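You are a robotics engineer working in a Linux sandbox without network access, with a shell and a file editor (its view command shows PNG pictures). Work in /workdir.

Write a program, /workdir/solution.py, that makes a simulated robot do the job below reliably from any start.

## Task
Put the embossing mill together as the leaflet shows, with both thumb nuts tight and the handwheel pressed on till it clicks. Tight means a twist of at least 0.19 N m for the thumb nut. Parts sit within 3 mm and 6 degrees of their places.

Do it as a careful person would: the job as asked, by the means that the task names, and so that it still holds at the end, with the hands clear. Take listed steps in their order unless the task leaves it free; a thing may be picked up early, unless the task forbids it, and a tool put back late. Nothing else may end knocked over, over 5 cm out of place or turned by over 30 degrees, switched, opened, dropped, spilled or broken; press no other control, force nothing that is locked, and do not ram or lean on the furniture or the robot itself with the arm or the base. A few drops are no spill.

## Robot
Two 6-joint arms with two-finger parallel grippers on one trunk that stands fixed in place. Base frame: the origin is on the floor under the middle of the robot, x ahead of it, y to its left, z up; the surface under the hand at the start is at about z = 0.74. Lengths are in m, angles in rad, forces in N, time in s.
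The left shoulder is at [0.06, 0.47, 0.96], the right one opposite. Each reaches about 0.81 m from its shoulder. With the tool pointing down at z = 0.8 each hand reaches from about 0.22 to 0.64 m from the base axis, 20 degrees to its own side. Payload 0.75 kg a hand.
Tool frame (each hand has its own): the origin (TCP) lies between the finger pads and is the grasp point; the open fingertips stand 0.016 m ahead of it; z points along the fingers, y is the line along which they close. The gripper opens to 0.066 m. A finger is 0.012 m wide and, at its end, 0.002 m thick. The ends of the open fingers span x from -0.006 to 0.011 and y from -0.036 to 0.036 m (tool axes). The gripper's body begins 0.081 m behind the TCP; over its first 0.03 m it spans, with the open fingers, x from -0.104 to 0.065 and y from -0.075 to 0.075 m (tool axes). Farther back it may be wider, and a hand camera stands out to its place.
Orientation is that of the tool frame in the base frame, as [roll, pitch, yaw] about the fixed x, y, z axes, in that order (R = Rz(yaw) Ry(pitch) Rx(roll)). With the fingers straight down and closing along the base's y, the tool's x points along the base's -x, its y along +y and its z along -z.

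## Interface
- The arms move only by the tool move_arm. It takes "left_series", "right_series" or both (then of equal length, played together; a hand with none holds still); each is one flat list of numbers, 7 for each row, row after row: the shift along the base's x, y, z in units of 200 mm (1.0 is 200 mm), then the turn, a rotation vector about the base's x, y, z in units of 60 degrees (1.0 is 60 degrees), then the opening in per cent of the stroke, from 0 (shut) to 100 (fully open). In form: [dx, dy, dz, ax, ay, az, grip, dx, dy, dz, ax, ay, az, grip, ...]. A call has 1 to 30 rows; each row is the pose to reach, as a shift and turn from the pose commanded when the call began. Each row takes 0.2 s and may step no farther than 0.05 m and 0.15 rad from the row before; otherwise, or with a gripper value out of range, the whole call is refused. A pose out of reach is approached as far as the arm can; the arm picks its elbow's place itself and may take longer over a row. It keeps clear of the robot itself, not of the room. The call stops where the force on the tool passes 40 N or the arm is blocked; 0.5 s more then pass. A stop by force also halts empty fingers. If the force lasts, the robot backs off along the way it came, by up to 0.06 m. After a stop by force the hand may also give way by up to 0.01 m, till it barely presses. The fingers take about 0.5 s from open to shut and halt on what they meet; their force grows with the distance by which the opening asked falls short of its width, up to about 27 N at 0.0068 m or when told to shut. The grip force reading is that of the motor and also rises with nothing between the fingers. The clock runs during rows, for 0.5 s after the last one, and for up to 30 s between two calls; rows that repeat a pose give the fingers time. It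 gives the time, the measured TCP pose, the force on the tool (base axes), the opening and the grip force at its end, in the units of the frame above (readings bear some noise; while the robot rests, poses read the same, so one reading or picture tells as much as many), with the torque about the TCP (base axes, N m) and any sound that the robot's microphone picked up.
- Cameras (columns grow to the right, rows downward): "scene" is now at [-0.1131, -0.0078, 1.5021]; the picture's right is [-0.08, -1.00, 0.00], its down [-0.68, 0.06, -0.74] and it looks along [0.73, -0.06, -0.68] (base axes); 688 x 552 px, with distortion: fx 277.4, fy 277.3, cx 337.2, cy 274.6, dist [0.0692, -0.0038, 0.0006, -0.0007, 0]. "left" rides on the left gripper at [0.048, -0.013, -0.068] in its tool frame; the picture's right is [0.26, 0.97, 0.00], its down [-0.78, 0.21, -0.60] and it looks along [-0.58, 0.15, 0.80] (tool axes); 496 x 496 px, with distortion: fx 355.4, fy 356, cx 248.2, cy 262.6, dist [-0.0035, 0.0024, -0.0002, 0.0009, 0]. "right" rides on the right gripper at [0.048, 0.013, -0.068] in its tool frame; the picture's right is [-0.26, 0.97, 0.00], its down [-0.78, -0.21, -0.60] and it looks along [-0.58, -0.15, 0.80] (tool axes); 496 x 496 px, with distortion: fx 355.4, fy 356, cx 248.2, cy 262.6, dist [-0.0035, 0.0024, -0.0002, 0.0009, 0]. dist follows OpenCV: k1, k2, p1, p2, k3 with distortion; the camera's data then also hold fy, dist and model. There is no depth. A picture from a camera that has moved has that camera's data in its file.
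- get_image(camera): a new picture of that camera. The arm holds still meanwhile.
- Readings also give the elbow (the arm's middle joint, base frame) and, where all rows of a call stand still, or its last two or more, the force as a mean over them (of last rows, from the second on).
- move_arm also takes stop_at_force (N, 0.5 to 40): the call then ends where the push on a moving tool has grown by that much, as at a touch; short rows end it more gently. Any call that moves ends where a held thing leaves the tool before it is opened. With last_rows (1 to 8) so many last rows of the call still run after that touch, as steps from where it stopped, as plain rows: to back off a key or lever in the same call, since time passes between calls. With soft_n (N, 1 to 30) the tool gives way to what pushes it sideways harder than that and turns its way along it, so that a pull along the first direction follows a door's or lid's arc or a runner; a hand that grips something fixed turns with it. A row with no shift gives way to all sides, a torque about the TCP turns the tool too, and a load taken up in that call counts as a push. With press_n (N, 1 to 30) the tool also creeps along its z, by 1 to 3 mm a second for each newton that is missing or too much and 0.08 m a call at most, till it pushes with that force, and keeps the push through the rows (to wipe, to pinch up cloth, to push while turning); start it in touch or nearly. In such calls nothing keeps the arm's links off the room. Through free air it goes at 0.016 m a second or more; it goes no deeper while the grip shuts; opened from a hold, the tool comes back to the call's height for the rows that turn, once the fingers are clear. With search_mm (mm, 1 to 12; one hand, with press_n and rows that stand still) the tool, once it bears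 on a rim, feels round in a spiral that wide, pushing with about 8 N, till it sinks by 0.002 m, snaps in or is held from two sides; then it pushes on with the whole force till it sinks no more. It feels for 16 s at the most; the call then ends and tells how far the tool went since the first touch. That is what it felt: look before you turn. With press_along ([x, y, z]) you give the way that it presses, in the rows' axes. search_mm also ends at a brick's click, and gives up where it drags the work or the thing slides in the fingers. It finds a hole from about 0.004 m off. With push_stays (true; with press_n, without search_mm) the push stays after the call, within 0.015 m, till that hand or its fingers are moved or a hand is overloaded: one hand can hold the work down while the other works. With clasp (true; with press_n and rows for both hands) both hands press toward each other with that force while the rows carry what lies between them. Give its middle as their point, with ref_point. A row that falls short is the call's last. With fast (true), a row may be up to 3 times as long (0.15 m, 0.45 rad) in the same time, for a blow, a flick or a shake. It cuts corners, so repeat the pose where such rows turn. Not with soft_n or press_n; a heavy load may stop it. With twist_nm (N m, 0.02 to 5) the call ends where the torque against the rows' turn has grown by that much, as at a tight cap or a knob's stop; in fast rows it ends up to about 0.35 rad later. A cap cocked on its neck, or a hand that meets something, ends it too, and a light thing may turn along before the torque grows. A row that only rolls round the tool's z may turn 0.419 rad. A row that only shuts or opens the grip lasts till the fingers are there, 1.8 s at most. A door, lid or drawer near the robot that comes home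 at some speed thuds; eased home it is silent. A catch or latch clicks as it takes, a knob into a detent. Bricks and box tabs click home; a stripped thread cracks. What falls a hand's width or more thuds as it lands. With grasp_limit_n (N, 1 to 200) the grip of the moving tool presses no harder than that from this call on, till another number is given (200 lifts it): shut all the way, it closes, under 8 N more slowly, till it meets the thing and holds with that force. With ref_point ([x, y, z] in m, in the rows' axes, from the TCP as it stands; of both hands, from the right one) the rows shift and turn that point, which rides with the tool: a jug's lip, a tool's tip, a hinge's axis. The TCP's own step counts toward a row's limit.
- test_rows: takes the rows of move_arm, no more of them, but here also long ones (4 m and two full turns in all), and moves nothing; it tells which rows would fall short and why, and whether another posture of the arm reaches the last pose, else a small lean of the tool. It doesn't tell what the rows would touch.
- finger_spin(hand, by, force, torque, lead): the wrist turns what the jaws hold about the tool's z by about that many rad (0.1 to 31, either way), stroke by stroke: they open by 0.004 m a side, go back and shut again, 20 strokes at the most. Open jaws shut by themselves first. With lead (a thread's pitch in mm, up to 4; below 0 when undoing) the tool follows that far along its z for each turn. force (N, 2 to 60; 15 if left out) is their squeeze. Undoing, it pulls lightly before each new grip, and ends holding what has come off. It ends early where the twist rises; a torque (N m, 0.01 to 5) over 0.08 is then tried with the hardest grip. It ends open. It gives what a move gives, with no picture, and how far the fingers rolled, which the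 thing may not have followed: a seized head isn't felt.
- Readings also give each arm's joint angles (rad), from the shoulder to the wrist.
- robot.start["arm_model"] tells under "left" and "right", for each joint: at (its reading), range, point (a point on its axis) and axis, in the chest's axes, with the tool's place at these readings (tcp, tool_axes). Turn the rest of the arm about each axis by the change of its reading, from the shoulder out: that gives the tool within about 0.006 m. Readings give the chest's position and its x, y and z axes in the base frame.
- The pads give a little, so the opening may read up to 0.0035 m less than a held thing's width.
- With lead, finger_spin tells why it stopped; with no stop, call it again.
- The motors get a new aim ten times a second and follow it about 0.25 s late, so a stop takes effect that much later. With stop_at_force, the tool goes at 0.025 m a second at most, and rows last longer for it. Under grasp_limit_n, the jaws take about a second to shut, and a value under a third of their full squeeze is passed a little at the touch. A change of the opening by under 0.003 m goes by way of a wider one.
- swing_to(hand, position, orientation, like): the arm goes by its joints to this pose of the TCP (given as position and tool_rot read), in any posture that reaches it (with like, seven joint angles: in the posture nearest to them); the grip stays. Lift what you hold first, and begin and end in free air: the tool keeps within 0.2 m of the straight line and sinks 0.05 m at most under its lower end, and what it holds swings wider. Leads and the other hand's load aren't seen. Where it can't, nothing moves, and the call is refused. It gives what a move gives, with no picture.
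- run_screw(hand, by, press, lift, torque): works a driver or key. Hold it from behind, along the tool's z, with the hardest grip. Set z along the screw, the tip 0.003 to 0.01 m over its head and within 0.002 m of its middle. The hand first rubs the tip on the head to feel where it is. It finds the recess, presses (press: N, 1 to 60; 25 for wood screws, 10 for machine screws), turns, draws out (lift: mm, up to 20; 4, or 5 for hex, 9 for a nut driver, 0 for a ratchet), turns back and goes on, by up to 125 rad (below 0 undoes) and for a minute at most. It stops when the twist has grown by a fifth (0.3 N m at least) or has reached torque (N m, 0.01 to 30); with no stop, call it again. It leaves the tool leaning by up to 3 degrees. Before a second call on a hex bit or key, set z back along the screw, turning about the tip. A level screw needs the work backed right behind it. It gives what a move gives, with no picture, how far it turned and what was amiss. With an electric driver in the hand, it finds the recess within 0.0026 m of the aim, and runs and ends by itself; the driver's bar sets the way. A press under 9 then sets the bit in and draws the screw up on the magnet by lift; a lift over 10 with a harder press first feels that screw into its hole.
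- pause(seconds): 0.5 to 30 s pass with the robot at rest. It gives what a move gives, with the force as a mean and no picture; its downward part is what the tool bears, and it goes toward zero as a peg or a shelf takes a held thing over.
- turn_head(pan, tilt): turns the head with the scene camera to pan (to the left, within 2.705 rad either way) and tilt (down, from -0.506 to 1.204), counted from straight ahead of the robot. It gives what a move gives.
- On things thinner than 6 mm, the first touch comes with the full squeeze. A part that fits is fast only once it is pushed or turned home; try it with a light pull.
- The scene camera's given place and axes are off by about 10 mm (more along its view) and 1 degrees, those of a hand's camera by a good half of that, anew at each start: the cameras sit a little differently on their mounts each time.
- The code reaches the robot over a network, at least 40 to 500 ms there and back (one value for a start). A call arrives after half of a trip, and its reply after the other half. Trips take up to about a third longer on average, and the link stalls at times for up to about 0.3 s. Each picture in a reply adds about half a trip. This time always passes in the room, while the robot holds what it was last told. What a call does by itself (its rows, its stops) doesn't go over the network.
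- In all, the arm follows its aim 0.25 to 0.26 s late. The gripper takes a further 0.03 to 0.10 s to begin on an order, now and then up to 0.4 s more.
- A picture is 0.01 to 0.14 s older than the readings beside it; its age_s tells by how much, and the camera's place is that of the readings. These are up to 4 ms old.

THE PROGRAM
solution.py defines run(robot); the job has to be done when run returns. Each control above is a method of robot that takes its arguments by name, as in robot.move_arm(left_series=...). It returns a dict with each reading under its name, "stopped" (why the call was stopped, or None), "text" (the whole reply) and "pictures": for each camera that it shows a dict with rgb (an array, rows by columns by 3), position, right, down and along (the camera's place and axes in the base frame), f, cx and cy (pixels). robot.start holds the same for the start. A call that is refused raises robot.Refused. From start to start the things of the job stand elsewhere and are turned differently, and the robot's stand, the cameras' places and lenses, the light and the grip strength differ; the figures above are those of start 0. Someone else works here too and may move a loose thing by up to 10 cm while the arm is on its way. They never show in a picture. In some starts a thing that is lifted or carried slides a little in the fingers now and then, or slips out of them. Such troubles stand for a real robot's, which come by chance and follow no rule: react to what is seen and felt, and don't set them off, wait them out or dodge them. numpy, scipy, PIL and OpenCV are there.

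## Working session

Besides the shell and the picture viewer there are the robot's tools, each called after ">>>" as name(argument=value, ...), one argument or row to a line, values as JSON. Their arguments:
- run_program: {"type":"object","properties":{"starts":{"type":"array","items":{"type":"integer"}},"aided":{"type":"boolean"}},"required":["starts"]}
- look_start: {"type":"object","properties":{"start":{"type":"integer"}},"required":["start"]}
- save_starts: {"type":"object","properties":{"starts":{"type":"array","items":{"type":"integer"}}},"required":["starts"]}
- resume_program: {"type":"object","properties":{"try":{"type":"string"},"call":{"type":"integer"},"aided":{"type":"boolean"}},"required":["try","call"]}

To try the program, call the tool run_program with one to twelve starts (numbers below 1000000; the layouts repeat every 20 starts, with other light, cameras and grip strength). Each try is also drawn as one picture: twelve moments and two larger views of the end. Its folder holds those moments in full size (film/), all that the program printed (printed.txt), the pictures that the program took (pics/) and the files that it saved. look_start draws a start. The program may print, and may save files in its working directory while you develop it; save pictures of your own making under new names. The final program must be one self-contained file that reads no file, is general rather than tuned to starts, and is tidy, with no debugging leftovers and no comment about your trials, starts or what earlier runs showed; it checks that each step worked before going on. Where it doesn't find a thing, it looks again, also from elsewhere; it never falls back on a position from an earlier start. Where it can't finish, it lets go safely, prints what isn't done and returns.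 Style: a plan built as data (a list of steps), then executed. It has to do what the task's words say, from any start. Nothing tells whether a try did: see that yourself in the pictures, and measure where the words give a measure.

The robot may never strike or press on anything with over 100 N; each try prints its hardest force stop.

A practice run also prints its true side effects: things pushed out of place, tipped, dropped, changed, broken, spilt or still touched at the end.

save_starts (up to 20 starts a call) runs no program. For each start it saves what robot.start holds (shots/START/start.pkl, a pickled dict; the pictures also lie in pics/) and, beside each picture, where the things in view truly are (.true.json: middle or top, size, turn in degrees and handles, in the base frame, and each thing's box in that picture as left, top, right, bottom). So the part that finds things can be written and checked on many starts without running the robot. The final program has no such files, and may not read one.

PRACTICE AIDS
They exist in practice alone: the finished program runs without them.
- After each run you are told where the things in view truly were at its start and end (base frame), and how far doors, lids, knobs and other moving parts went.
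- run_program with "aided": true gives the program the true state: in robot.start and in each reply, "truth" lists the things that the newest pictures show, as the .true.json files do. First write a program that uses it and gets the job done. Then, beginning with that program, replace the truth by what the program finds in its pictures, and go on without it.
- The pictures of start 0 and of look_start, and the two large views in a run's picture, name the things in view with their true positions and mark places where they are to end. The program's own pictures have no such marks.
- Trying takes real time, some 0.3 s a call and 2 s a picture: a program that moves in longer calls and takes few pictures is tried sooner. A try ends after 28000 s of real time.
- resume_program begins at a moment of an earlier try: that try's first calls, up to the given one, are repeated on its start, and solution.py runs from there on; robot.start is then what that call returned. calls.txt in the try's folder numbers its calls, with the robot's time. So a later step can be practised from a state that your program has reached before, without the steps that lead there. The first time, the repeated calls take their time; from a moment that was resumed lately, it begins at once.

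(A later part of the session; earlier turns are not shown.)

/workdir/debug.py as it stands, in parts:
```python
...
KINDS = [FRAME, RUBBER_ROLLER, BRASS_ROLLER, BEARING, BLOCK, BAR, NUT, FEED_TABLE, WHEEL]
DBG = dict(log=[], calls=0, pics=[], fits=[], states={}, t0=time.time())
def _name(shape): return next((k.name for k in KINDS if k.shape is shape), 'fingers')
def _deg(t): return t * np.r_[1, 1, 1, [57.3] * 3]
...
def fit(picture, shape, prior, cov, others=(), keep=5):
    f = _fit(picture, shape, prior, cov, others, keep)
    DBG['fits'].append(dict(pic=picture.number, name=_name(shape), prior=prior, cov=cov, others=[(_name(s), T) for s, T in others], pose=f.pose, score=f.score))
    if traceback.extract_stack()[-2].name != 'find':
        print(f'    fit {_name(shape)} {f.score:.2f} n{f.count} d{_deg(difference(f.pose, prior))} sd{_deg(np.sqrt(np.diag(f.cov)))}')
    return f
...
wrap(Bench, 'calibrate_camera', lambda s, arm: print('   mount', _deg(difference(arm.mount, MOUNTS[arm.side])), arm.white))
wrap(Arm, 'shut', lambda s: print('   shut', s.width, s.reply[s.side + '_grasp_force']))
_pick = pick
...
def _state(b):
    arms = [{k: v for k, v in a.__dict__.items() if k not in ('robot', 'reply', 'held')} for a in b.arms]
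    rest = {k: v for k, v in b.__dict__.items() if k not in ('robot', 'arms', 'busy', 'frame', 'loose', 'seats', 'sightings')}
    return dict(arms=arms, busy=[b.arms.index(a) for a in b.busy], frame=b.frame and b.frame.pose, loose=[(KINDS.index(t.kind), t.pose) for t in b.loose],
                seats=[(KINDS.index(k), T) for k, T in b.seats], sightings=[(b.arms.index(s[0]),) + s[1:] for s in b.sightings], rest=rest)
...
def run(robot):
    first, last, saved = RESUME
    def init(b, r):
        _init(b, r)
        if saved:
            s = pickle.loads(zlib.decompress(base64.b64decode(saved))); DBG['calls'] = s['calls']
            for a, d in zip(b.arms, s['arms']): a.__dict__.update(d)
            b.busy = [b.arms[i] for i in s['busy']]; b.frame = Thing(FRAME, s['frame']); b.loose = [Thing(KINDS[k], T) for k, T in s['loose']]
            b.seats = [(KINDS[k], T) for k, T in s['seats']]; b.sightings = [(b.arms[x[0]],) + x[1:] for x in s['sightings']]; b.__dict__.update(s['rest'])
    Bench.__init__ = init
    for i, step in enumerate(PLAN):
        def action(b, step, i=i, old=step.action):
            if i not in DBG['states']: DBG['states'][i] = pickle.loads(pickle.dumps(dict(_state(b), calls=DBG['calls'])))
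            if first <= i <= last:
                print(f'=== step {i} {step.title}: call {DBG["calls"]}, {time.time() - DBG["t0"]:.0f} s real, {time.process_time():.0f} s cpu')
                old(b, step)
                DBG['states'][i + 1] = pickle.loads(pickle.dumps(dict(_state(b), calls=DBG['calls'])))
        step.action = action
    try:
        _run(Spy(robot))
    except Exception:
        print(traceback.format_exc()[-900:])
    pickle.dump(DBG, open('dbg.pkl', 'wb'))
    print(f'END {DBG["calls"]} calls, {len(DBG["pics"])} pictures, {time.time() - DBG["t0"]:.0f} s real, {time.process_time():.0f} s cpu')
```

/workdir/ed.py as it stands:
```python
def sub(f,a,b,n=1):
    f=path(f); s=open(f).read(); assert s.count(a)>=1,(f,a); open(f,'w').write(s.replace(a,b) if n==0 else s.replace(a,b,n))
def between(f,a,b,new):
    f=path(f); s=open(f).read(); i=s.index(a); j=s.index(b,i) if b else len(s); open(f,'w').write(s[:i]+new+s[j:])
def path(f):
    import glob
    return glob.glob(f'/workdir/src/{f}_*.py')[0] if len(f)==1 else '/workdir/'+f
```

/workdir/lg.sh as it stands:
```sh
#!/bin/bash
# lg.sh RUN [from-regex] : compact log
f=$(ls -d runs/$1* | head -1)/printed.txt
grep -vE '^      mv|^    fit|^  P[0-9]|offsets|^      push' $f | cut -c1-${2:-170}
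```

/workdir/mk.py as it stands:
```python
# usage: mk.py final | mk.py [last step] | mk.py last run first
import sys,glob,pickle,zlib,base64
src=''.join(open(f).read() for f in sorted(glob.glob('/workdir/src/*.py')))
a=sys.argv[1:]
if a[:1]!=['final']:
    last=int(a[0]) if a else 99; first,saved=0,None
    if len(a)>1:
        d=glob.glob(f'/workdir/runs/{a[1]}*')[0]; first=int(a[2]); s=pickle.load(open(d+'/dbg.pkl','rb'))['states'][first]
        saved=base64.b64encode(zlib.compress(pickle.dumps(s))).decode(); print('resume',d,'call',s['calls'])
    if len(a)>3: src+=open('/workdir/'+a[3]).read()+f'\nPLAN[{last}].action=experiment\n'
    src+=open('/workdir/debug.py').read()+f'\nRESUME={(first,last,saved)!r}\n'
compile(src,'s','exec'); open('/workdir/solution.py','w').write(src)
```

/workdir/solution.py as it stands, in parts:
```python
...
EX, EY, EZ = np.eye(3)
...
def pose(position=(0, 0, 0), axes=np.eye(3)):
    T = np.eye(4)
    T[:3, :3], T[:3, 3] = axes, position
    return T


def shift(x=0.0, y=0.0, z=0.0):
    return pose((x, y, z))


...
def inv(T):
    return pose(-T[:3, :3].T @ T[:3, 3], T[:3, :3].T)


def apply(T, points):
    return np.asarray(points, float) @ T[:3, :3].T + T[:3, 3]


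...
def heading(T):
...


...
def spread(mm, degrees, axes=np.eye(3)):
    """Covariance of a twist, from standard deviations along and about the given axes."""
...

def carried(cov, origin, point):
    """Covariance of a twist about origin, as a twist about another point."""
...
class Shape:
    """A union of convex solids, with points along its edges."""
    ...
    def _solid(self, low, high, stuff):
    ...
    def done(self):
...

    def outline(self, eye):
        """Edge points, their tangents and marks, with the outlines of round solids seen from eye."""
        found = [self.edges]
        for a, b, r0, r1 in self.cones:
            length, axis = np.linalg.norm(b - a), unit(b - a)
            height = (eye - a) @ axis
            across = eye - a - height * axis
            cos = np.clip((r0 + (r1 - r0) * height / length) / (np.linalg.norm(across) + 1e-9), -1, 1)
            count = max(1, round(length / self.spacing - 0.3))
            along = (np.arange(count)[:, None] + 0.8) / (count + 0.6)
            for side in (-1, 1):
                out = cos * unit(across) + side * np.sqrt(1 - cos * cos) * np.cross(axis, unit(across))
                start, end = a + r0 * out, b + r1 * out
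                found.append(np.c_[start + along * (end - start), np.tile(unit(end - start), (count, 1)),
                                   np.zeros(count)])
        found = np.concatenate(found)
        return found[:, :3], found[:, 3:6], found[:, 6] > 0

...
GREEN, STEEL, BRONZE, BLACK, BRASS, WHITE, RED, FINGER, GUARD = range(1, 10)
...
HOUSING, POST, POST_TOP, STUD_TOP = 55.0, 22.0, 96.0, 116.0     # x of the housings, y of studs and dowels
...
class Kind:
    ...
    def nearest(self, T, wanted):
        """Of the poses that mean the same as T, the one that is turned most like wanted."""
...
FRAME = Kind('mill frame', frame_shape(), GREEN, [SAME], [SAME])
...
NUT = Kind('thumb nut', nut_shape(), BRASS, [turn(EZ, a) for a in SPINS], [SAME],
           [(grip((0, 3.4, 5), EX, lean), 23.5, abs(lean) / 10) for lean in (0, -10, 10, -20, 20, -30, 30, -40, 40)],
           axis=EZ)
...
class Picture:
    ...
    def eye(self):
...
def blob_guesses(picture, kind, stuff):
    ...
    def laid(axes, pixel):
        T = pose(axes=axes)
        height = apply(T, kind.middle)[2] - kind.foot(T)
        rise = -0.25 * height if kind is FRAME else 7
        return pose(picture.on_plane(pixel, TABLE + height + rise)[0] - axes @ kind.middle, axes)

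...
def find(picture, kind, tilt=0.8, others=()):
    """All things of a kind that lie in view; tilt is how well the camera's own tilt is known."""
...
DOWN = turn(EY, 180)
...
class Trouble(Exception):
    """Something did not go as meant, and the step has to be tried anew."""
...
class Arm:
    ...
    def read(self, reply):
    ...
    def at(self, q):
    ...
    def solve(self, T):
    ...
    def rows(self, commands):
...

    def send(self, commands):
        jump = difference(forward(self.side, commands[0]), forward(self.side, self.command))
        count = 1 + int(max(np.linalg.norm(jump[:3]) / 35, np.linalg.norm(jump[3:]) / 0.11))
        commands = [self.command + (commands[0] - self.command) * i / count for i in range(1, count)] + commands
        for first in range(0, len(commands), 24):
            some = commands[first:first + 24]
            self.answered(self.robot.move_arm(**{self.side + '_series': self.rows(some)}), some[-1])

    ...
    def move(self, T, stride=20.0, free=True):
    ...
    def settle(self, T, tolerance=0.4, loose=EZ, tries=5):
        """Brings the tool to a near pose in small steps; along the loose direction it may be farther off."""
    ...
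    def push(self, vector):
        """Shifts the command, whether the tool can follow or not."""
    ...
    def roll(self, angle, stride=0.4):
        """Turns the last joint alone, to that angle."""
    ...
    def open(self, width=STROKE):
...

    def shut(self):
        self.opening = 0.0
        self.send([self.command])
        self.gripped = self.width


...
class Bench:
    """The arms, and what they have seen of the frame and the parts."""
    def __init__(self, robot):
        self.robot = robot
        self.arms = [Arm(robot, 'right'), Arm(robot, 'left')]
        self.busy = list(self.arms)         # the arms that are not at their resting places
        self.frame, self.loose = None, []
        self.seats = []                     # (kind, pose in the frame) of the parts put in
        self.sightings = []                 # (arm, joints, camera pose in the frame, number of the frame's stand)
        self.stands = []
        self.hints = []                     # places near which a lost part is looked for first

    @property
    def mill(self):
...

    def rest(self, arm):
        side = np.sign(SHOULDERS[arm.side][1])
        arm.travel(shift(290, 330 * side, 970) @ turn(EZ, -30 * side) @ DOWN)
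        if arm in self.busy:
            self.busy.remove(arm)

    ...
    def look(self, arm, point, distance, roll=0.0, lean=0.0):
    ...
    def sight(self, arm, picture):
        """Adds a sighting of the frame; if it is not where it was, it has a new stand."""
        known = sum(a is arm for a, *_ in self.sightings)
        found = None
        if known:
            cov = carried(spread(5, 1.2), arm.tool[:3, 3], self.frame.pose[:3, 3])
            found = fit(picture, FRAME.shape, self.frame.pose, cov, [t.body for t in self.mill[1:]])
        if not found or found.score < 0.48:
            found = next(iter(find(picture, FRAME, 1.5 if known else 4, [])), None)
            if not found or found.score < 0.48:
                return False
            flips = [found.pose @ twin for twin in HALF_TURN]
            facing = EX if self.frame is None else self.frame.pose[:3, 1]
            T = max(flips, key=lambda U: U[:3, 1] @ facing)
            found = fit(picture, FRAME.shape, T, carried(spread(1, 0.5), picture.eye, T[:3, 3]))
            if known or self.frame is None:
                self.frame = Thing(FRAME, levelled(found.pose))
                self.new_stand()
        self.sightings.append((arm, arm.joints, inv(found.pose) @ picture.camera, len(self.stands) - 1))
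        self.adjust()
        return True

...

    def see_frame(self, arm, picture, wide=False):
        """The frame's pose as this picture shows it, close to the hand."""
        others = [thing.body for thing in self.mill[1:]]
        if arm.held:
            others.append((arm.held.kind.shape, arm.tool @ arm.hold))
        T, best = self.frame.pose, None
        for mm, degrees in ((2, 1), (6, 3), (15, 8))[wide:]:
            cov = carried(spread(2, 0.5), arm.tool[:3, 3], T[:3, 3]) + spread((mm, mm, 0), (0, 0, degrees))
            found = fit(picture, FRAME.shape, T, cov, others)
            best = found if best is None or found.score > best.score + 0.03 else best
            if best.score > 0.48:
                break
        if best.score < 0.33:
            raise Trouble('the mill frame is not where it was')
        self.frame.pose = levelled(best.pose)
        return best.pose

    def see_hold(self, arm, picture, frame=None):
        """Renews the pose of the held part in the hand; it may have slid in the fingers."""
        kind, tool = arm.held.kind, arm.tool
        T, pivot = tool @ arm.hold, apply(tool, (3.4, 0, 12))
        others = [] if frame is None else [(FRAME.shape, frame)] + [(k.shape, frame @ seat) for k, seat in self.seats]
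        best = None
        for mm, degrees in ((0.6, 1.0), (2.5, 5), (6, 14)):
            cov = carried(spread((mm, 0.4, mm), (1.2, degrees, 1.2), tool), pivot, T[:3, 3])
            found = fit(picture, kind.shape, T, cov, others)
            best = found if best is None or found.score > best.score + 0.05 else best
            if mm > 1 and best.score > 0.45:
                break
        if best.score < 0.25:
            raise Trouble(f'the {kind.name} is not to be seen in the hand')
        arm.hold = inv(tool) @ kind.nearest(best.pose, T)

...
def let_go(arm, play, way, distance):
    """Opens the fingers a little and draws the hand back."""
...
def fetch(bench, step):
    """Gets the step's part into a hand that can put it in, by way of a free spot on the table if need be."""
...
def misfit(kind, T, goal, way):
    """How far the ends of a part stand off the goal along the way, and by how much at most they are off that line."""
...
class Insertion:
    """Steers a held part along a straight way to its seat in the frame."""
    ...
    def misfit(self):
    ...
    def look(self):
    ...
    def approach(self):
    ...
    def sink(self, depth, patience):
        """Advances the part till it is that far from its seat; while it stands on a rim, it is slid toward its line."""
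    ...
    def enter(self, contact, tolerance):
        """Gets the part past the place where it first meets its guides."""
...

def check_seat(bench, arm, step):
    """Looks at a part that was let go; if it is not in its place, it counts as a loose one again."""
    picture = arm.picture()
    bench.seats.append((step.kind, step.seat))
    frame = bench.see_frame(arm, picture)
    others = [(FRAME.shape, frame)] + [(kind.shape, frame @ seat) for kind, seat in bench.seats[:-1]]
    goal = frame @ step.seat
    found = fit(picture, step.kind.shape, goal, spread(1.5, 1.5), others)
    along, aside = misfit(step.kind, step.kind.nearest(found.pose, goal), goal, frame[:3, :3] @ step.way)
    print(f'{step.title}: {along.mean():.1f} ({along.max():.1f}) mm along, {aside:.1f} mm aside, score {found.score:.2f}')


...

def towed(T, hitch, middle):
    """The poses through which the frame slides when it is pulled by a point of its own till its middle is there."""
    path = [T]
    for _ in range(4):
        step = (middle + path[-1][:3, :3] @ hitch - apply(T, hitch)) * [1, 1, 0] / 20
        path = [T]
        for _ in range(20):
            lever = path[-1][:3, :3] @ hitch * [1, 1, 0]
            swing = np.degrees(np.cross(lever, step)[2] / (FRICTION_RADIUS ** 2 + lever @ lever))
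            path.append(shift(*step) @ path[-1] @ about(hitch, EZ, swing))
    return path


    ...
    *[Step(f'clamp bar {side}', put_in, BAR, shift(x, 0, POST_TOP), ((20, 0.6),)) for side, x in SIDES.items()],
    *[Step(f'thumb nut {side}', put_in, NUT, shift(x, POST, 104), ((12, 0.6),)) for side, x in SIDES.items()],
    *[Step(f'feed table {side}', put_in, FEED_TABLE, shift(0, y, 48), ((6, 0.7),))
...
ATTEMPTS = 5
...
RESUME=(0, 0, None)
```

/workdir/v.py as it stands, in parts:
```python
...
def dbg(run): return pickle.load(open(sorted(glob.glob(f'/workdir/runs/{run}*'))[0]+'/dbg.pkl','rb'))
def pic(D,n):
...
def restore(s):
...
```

View /workdir/pics/m.png

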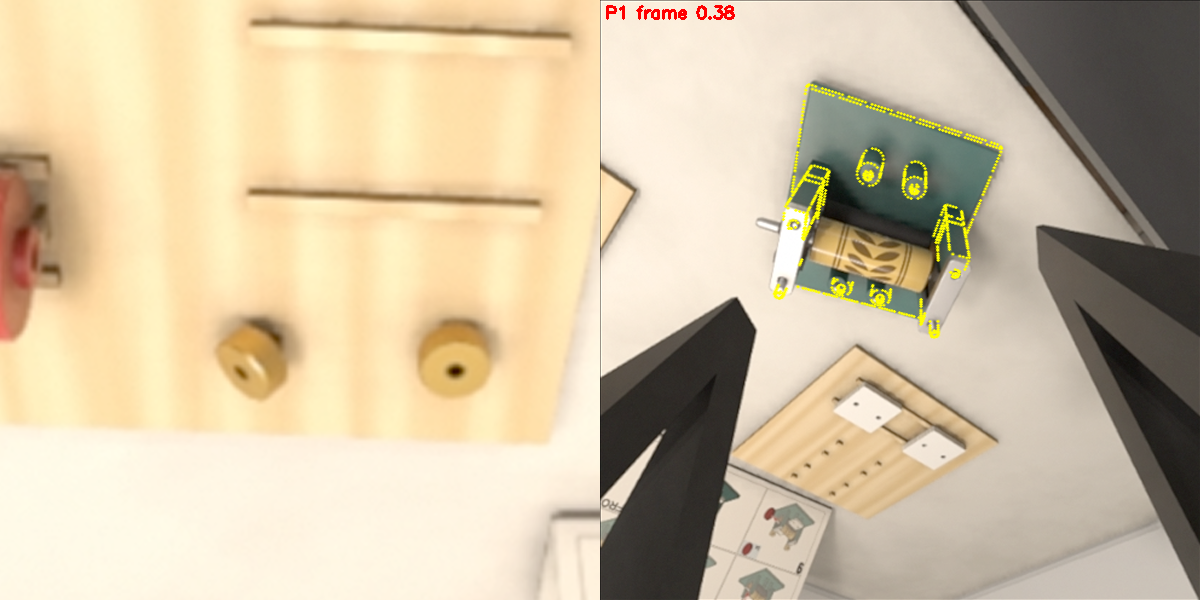

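```bash
cd /workdir; python3 - <<'EOF'
from ed import *
sub('b','''    def outline(self, eye):''','''    def carrying(self, bodies):
        """This shape with other (shape, pose) pairs on it, which hide its edges and add none."""
        s = Shape()
        s.edges, s.cones = [self.edges], self.cones
        for shape, T in [(self, np.eye(4))] + bodies:
            for corners, stuff in zip(shape.corners, shape.stuff):
                s._solid(*np.split(apply(T, corners), 2), stuff)
        return s.done()

    def outline(self, eye):''')
sub('e',"if kind is FRAME else 7","if kind.stuff == GREEN else 7")
sub('h',"""        self.stands = []
""","""        self.stands = []
        self.built = FRAME                  # the frame with those parts in it
""")
sub('h',"""    def rest(self, arm):""","""    def add(self, kind, seat):
        self.seats.append((kind, seat))
        self.built = replace(FRAME, shape=FRAME.shape.carrying([(kind.shape, seat) for kind, seat in self.seats]))

    def rest(self, arm):""")
sub('h',"fit(picture, FRAME.shape, self.frame.pose, cov, [t.body for t in self.mill[1:]])","fit(picture, self.built.shape, self.frame.pose, cov)")
sub('h',"find(picture, FRAME, 1.5 if known else 4, [])","find(picture, self.built, 1.5 if known else 4)")
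sub('h',"found = fit(picture, FRAME.shape, T, carried(spread(1, 0.5)","found = fit(picture, self.built.shape, T, carried(spread(1, 0.5)")
sub('h',"""        others = [thing.body for thing in self.mill[1:]]
        if arm.held:
            others.append((arm.held.kind.shape, arm.tool @ arm.hold))
""","""        others = [(arm.held.kind.shape, arm.tool @ arm.hold)] if arm.held else []
""")
sub('h',"found = fit(picture, FRAME.shape, T, cov, others)","found = fit(picture, self.built.shape, T, cov, others)")
sub('h',"[(FRAME.shape, frame)] + [(k.shape, frame @ seat) for k, seat in self.seats]","[(self.built.shape, frame)]")
between('i','def check_seat(','def towed(','''def see_seated(bench, arm, step, offset=0.0):
    """Looks at a part that was let go that far from its seat: the frame's pose, and how far off the part is."""
    picture = arm.picture()
    frame = bench.see_frame(arm, picture, shift(*offset * step.way) @ step.seat, step.kind)
    goal, way = frame @ step.seat, frame[:3, :3] @ step.way
    found = fit(picture, step.kind.shape, shift(*offset * way) @ goal, spread(1.5, 1.5), [(bench.built.shape, frame)])
    along, aside = misfit(step.kind, step.kind.nearest(found.pose, goal), goal, way)
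    print(f'{step.title}: {along.mean():.1f} ({along.max():.1f}) mm along, {aside:.1f} mm aside, score {found.score:.2f}')
    if found.score < 0.35 or aside > 3:
        bench.hints.insert(0, goal[:2, 3])
        raise Trouble(f'the {step.kind.name} is not in its place')
    return frame, along


def check_seat(bench, arm, step):
    frame, along = see_seated(bench, arm, step)
    bench.add(step.kind, step.seat)


def put_in(bench, step):
    choice = fetch(bench, step)
    arm, insertion = choice.arm, Insertion(bench, choice, step)
    insertion.run()
    let_go(arm, 3, insertion.way, min(step.contacts[0][0], 30) + 15)
    arm.open()
    check_seat(bench, arm, step)


def screw_on(bench, step):
    """Sets a nut on its stud and turns it down stroke by stroke."""
    choice = fetch(bench, step)
    arm, insertion = choice.arm, Insertion(bench, choice, step)
    insertion.approach()
    insertion.enter(*step.contacts[0])
    insertion.sink(3, patience=1)
    insertion.look()
    offset, frame = insertion.offset, insertion.frame
    def say(t): print('   ', t, 'q6', arm.joints[5].round(3), 'lag', ((arm.command - arm.joints) * 1000).round(), 'twist', round(arm.twist, 2), 'F', arm.reply[arm.side + '_contact_force'], 'w', round(arm.width, 1), arm.reply[arm.side + '_grasp_force'], 'tool', (inv(frame) @ arm.tool)[:3, 3].round(1), 't', arm.reply['t'])
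    arm.shut(12); say('light')
    for _ in range(12):
        arm.roll(2.6); say('turned')
        if arm.twist > 0.15:
            break
        arm.held = None
        arm.open(40)
        arm.push(9 * EZ)
        arm.roll(0); say('open')
        frame, along = see_seated(bench, arm, step, offset)
        offset = along.mean()
        arm.roll(-2.6)
        T = frame @ shift(z=offset + 22.5) @ step.seat @ DOWN
        T = arm.at(np.r_[arm.solve(T)[:5], -2.6])
        arm.move(T, stride=4)
        arm.settle(T, 1.0, np.zeros(3), tries=3); say('settled')
        arm.shut(12); say('gripped')
        arm.push(-1.5 * EZ)
    arm.held = None
    arm.open(40); arm.roll(1.5); say('open')
    arm.shut(); say('shut')
    for k in range(14):
        arm.roll(arm.command[5] + 0.03); say('tight')
        if arm.twist > 0.32: break
    arm.send([arm.command] * 5); say('later')
    let_go(arm, 7, EZ, 30)
    arm.open()
    check_seat(bench, arm, step)


''')
sub('h','''    def see_frame(self, arm, picture, wide=False):''','''    def see_frame(self, arm, picture, seat=None, kind=None):''')
sub('h',"""if arm.held else []
""","""if arm.held else []
        others += [(kind.shape, self.frame.pose @ seat)] if kind else []
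""")
sub('h',"((2, 1), (6, 3), (15, 8))[wide:]","((2, 1), (6, 3), (15, 8))")
sub('f',"def send(self, commands):","def send(self, commands, **options):")
sub('f',"self.rows(some)}), some[-1])","self.rows(some)}, **options), some[-1])")
sub('f',"""    def shut(self):
        self.opening = 0.0
        self.send([self.command])""","""    def shut(self, limit=200):
        self.opening = 0.0
        self.send([self.command], grasp_limit_n=limit)""")
sub('j',"put_in, NUT, shift(x, POST, 104), ((12, 0.6),)","screw_on, NUT, shift(x, POST, 104), ((13, 0.6),)")
sub('debug.py',"def _name(shape): return next((k.name for k in KINDS if k.shape is shape), 'fingers')","def _name(shape): return next((k.name for k in KINDS if k.shape is shape), 'fingers' if FINGER in shape.stuff else 'mill frame')")
sub('debug.py',"'seats', 'sightings')}","'seats', 'sightings', 'built')}")
sub('debug.py',"b.seats = [(KINDS[k], T) for k, T in s['seats']]; ","[b.add(KINDS[k], T) for k, T in s['seats']]; ")
sub('v.py',"b.seats = [(KINDS[k], T) for k, T in s['seats']]; ","[b.add(KINDS[k], T) for k, T in s['seats']]; ")
sub('debug.py',"first, last, saved = RESUME","todo, saved = RESUME")
sub('debug.py',"if first <= i <= last:","if i in todo:")
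sub('debug.py',"lambda s: print('   shut'","lambda s, *a: print('   shut'")
open('/workdir/mk.py','w').write('''# usage: mk.py final | mk.py [steps like 0-9,12] [run first] [exp.py]
import sys,glob,pickle,zlib,base64
src=''.join(open(f).read() for f in sorted(glob.glob('/workdir/src/*.py')))
a=sys.argv[1:]
if a[:1]!=['final']:
    exp=a.pop() if a and a[-1].endswith('.py') else None
    todo=[i for r in (a[0] if a else '0-99').split(',') for i in range(int(r.split('-')[0]),int(r.split('-')[-1])+1)]; saved=None
    if len(a)>1:
        d=glob.glob(f'/workdir/runs/{a[1]}*')[0]; s=pickle.load(open(d+'/dbg.pkl','rb'))['states'][int(a[2])]
        saved=base64.b64encode(zlib.compress(pickle.dumps(s))).decode(); print('resume',d,'call',s['calls'])
    if exp: src+=open('/workdir/'+exp).read()+f'\\nPLAN[{todo[-1]}].action=experiment\\n'
    src+=open('/workdir/debug.py').read()+f'\\nRESUME={(todo,saved)!r}\\n'
compile(src,'s','exec'); open('/workdir/solution.py','w').write(src)
''')
sub('debug.py',"    Bench.__init__ = init\n","    Bench.__init__ = init\n    globals()['ATTEMPTS'] = ATTEMPTS if len(todo) > 6 else 2\n")
EOF
cat > t5.py <<'EOF'
from v import *
D=dbg('021_start0'); b=restore(D['states'][10])
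for n in (1,2,3,4,71,72):
    P=pic(D,n); t=time.time(); r=find(P,b.built,1.5); print(n,[(round(f.score,2),f.pose[:3,3],round(heading(f.pose),1)) for f in r],round(time.time()-t,1))
    f=fit(P,b.built.shape,b.frame.pose,spread((5,5,3),(1,1,4))); print('   ',f.score,f.pose[:3,3],heading(f.pose))
EOF
python3 t5.py; python3 mk.py 8,10 019_start0 8
```

```text
1 [] 0.9
    0.5995162450074129 [327.66 -29.45 738.99] -65.65910990799084
2 [] 0.1
    0.5054823070194027 [330.82 -30.92 737.65] -65.5284863391066
3 [] 0.9
    0.6626760965467962 [327.83 -31.72 739.29] -65.5372355178736
4 [] 0.0
    0.5179928577072982 [327.47 -30.66 740.53] -65.08981382611522
71 [] 0.9
    0.586509128792736 [327.51 -29.38 738.99] -65.64204195731803
72 [] 0.0
    0.5451443777384593 [328.02 -29.19 742.43] -65.74778998654422
resume /workdir/runs/019_start0 call 319
```

>>> resume_program(
  try="019_start0",
  call=319,
)

```text
start 0: the program ran to its end; ended at 891 s after 199 calls; force stops 0; side effects: none; picture: runs/023_start0/film.png
truly, at the start (base frame, m): mill frame middle [0.528, -0.072, 0.797], turned -82.0 degrees; rubber roller middle [0.676, 0.172, 0.764], turned -180.0 degrees; brass roller middle [0.606, 0.161, 0.764], turned -180.0 degrees; bronze bearing middle [0.495, -0.225, 0.762], turned -90.0 degrees; pressure block middle [0.495, -0.34, 0.76], turned -90.0 degrees; clamp bar middle [0.58, -0.23, 0.758], turned -90.0 degrees; feed table middle [0.509, 0.226, 0.758], turned -90.0 degrees; bronze bearing middle [0.495, -0.282, 0.762], turned -90.0 degrees; pressure block middle [0.495, -0.397, 0.76], turned -90.0 degrees; clamp bar middle [0.58, -0.285, 0.758], turned -90.0 degrees; feed table middle [0.509, 0.116, 0.758], turned -90.0 degrees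; thumb nut middle [0.665, -0.232, 0.755], turned 90.0 degrees; thumb nut middle [0.665, -0.294, 0.755], turned 90.0 degrees; handwheel middle [0.619, -0.381, 0.774], turned 0.0 degrees; bearing board middle [0.58, -0.31, 0.749], turned -90.0 degrees; roller board middle [0.584, 0.171, 0.747], turned -90.0 degrees
truly, at the end (base frame, m): mill frame middle [0.328, -0.027, 0.797], turned -55.0 degrees; rubber roller middle [0.328, -0.026, 0.78], turned -145.0 degrees; brass roller middle [0.334, -0.035, 0.812], turned -145.0 degrees; bronze bearing middle [0.296, 0.018, 0.799], turned -55.0 degrees; pressure block middle [0.36, -0.072, 0.824], turned -55.0 degrees; clamp bar middle [0.577, -0.231, 0.758], turned -90.0 degrees; feed table middle [0.506, 0.227, 0.758], turned -90.0 degrees; pressure block middle [0.296, 0.018, 0.824], turned 125.0 degrees; clamp bar middle [0.296, 0.018, 0.84], turned -55.0 degrees; feed table middle [0.506, 0.117, 0.758], turned -90.0 degrees; thumb nut middle [0.662, -0.233, 0.755], turned 90.0 degrees; thumb nut middle [0.314, 0.031, 0.852], turned -53.0 degrees; handwheel middle [0.615, -0.382, 0.774], turned 0.0 degrees; roller board middle [0.581, 0.172, 0.747], turned -90.0 degrees
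aside, score 0.70
      mv r c497 err [-0.56 -2.17 -4.22 -0.13  0.26  0.08] F [1.9, 4.2, 0.9] w 39.8
      mv r c498 err [ 0.8  -0.89  0.48 -0.05 -0.08 -0.41] F [0.2, -1.4, 0.0] w 39.8
      mv r c499 err [ 0.38  0.92  0.46  0.22 -0.2   0.36] F [1.7, 2.2, 0.9] w 39.8
      mv r c500 err [-1.58 -1.6   0.39 -0.52  0.33  0.06] F [-1.3, -3.5, 0.2] w 39.8
    settled q6 -2.601 lag [ -2. -11.  -9.   3.  -2.   7.] twist 0.02 F [-1.3, -3.5, 0.2] w 39.8 0.0 tool [-54.6  19.8 128. ] t 866.8
   shut 24.6 9.8
    gripped q6 -2.595 lag [ -3. -11. -11.  -2.  -0.   1.] twist 0.0 F [-4.2, -6.9, 0.1] w 24.6 9.8 tool [-55.5  19.2 127.2] t 868.5
      push [-0.  -0.  -1.5] c502 tool [312.75  28.42 866.99] F [-3.0, -6.2, -0.6]
    turned q6 2.573 lag [ -3. -15.  -0.  -2.   4.  27.] twist 0.24 F [1.1, 2.3, -0.1] w 24.0 12.7 tool [-56.9  21.9 126.9] t 873.0
    open q6 1.503 lag [ -0. -15.  -1.  -1.  -6.  -3.] twist 0.02 F [1.0, 0.2, 0.7] w 40.2 0.0 tool [-54.6  20.6 126.4] t 875.6
   shut 22.0 26.9
    shut q6 1.503 lag [ -1. -15.  -0.  -3.  -4.  -3.] twist 0.01 F [-2.1, -4.7, -0.1] w 22.0 26.9 tool [-55.3  20.9 126.4] t 876.8
    tight q6 1.504 lag [ -1. -16.   1.  -3.  -4.  26.] twist 0.16 F [1.1, 1.4, 2.4] w 22.0 26.7 tool [-55.4  21.  126.4] t 877.9
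    tight q6 1.529 lag [ -1. -16.   1.  -2.  -4.  31.] twist 0.24 F [2.3, 5.8, 7.3] w 22.5 27.4 tool [-55.3  21.1 126.3] t 879.0
    tight q6 1.555 lag [ -1. -16.  -0.  -2.  -3.  35.] twist 0.27 F [3.0, 4.5, 4.7] w 22.5 27.4 tool [-55.3  21.1 126.3] t 880.1
    tight q6 1.585 lag [ -1. -16.  -0.  -2.  -3.  35.] twist 0.29 F [3.4, 4.5, 5.8] w 22.5 27.0 tool [-55.3  21.1 126.3] t 881.2
    tight q6 1.613 lag [ -2. -15.  -0.   1.  -3.  37.] twist 0.3 F [2.8, 4.9, 4.8] w 22.5 27.0 tool [-55.4  21.  126.3] t 882.4
    tight q6 1.635 lag [ -1. -15.  -2.  -1.  -2.  45.] twist 0.35 F [0.9, 0.0, 2.8] w 22.5 27.0 tool [-55.4  20.9 126.3] t 883.5
    later q6 1.646 lag [ -1. -15.  -2.  -1.  -2.  34.] twist 0.23 F [0.2, 0.9, 1.0] w 22.5 27.0 tool [-55.4  20.8 126.3] t 885.2
      mv r c516 err [ 0.63  1.47 -0.26  0.13  0.04 -0.33] F [-0.3, 0.3, -3.5] w 37.3
  P25 right call 518 tool [315.14  33.05 901.22] w 66.2
    fit mill frame 0.68 n727 d[-1.07  2.4  -0.74  1.02  0.18  0.42] sd[0.11 0.13 0.21 0.12 0.12 0.11]
    fit thumb nut 0.77 n126 d[-0.34  0.42 -0.12  0.56  0.28  0.  ] sd[0.32 0.36 0.69 1.07 1.08 1.5 ]
thumb nut far from the handwheel: -0.1 (-0.0) mm along, 0.5 mm aside, score 0.77
END 518 calls, 26 pictures, 324 s real, 18 s cpu
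```

```bash
cd /workdir; ./lg.sh 023_start0 | grep -vE "^   shut|settled|    open" | sed -n 1,50p
```

```text
=== step 8 clamp bar far from the handwheel: call 319, 1 s real, 1 s cpu
 pick clamp bar at [ 581.46 -290.65  752.84] by right cost 2.8 grip [ 0.  -3.4 18.5] leans [0, 0]
   => along 40.09 (40.3) aside 2.30 off [-0.34 -2.2  40.09  0.46 -0.71  0.07]
   => along 23.92 (24.1) aside 0.90 off [ 0.31 -0.85 23.92 -0.32 -0.34  0.01]
   => along 22.57 (22.7) aside 0.87 off [-0.27 -0.83 22.57 -0.21  0.14  0.  ]
   => along 0.46 (0.6) aside 0.91 off [ 0.42 -0.81  0.46 -0.22  0.27  0.  ]
clamp bar far from the handwheel: -0.2 (-0.1) mm along, 1.6 mm aside, score 0.57
=== step 10 thumb nut far from the handwheel: call 360, 73 s real, 6 s cpu
 pick thumb nut at [ 663.56 -300.16  755.07] by right cost 3.3 grip [ 0.    5.68 21.2 ] leans [20, 20]
 pick thumb nut at [ 329.72 -231.24  747.52] by right cost 1.9 grip [ 0.  0. 21.] leans [0, 0]
   => along 24.86 (25.0) aside 5.41 off [-5.09 -1.48 24.86 -0.4  -0.58 -0.29]
   => along 16.73 (16.8) aside 1.37 off [ 1.31 -0.31 16.73 -0.44  0.13 -0.11]
   => along 16.53 (16.5) aside 0.50 off [ 0.38 -0.34 16.53 -0.04 -0.11 -0.03]
   => along 6.72 (7.0) aside 0.67 off [-0.23 -0.67  6.72 -1.64  0.09 -0.01]
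    light q6 0.511 lag [  2. -13.  -4.  -2. -17.  -1.] twist -0.01 F [-0.9, -2.9, 8.0] w 22.7 11.7 tool [-55.2  22.1 129.5] t 745.3
    turned q6 2.592 lag [  1. -13.  -6.   0. -16.   8.] twist 0.01 F [-4.9, -8.7, 1.5] w 22.7 11.6 tool [-55.1  21.9 129.1] t 747.4
thumb nut far from the handwheel: 5.9 (6.0) mm along, 0.4 mm aside, score 0.69
    gripped q6 -2.604 lag [-2. -9. -9.  0.  5.  3.] twist 0.03 F [-1.2, -1.0, 0.4] w 24.3 9.9 tool [-55.   21.8 130.4] t 758.9
    turned q6 2.587 lag [  0. -14.   1.  -2.  -4.  13.] twist 0.02 F [-3.1, -4.5, 0.2] w 24.3 9.9 tool [-54.7  22.3 129.5] t 763.6
thumb nut far from the handwheel: 5.1 (5.2) mm along, 0.4 mm aside, score 0.67
    gripped q6 -2.602 lag [  3. -35.  -3.   2.  -4.   1.] twist 0.01 F [1.0, 1.5, 0.1] w 23.6 9.5 tool [-54.9  22.5 132.4] t 777.9
    turned q6 2.588 lag [  1. -29. -10.  -1.  -1.  12.] twist 0.03 F [-1.7, -2.8, -4.0] w 23.0 10.4 tool [-56.3  20.9 132.1] t 782.5
thumb nut far from the handwheel: 4.4 (4.5) mm along, 0.6 mm aside, score 0.70
    gripped q6 -2.606 lag [  0. -11.  -6.  -1.  -3.   2.] twist -0.01 F [-5.0, -7.5, -0.2] w 24.3 10.9 tool [-55.3  22.  130.1] t 795.6
    turned q6 2.59 lag [  0. -11.  -3.  -1.  -7.  10.] twist 0.04 F [-2.8, -5.7, 1.4] w 24.3 10.5 tool [-55.2  22.  129. ] t 800.3
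thumb nut far from the handwheel: 3.6 (3.7) mm along, 0.5 mm aside, score 0.69
    gripped q6 -2.597 lag [  2. -35.  -4.   0.   1.   5.] twist -0.01 F [4.9, 7.5, 0.2] w 23.5 9.9 tool [-55.1  20.9 127.7] t 812.2
    turned q6 2.587 lag [ -1. -32.  -4.  -3. -16.  13.] twist 0.01 F [-4.2, -6.2, -0.5] w 22.9 9.8 tool [-55.6  16.9 127.5] t 816.6
thumb nut far from the handwheel: 3.1 (3.2) mm along, 1.0 mm aside, score 0.68
    gripped q6 -2.597 lag [ -3. -35.  -2.  -3.  -5.   2.] twist -0.01 F [-1.7, -2.2, -1.0] w 24.6 11.0 tool [-55.1  20.1 130.9] t 831.0
    turned q6 2.594 lag [ -2. -33.   0.   1.  -4.   6.] twist 0.07 F [3.7, 7.2, -0.7] w 24.6 10.3 tool [-54.4  21.2 131. ] t 835.5
thumb nut far from the handwheel: 2.0 (2.1) mm along, 0.5 mm aside, score 0.69
    gripped q6 -2.588 lag [  1. -14.   5.   2.  -6.  -1.] twist -0.02 F [-1.7, -3.6, -0.1] w 23.4 9.8 tool [-54.8  23.1 128.6] t 849.7
    turned q6 2.588 lag [-1. -9. -1.  1.  2. 12.] twist 0.01 F [0.0, 1.4, 2.1] w 22.8 10.4 tool [-56.2  22.7 127.6] t 854.2
thumb nut far from the handwheel: 1.1 (1.2) mm along, 0.4 mm aside, score 0.70
    gripped q6 -2.595 lag [ -3. -11. -11.  -2.  -0.   1.] twist 0.0 F [-4.2, -6.9, 0.1] w 24.6 9.8 tool [-55.5  19.2 127.2] t 868.5
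    turned q6 2.573 lag [ -3. -15.  -0.  -2.   4.  27.] twist 0.24 F [1.1, 2.3, -0.1] w 24.0 12.7 tool [-56.9  21.9 126.9] t 873.0
    shut q6 1.503 lag [ -1. -15.  -0.  -3.  -4.  -3.] twist 0.01 F [-2.1, -4.7, -0.1] w 22.0 26.9 tool [-55.3  20.9 126.4] t 876.8
    tight q6 1.504 lag [ -1. -16.   1.  -3.  -4.  26.] twist 0.16 F [1.1, 1.4, 2.4] w 22.0 26.7 tool [-55.4  21.  126.4] t 877.9
    tight q6 1.529 lag [ -1. -16.   1.  -2.  -4.  31.] twist 0.24 F [2.3, 5.8, 7.3] w 22.5 27.4 tool [-55.3  21.1 126.3] t 879.0
    tight q6 1.555 lag [ -1. -16.  -0.  -2.  -3.  35.] twist 0.27 F [3.0, 4.5, 4.7] w 22.5 27.4 tool [-55.3  21.1 126.3] t 880.1
    tight q6 1.585 lag [ -1. -16.  -0.  -2.  -3.  35.] twist 0.29 F [3.4, 4.5, 5.8] w 22.5 27.0 tool [-55.3  21.1 126.3] t 881.2
    tight q6 1.613 lag [ -2. -15.  -0.   1.  -3.  37.] twist 0.3 F [2.8, 4.9, 4.8] w 22.5 27.0 tool [-55.4  21.  126.3] t 882.4
    tight q6 1.635 lag [ -1. -15.  -2.  -1.  -2.  45.] twist 0.35 F [0.9, 0.0, 2.8] w 22.5 27.0 tool [-55.4  20.9 126.3] t 883.5
    later q6 1.646 lag [ -1. -15.  -2.  -1.  -2.  34.] twist 0.23 F [0.2, 0.9, 1.0] w 22.5 27.0 tool [-55.4  20.8 126.3] t 885.2
thumb nut far from the handwheel: -0.1 (-0.0) mm along, 0.5 mm aside, score 0.77
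END 518 calls, 26 pictures, 324 s real, 18 s cpu
```

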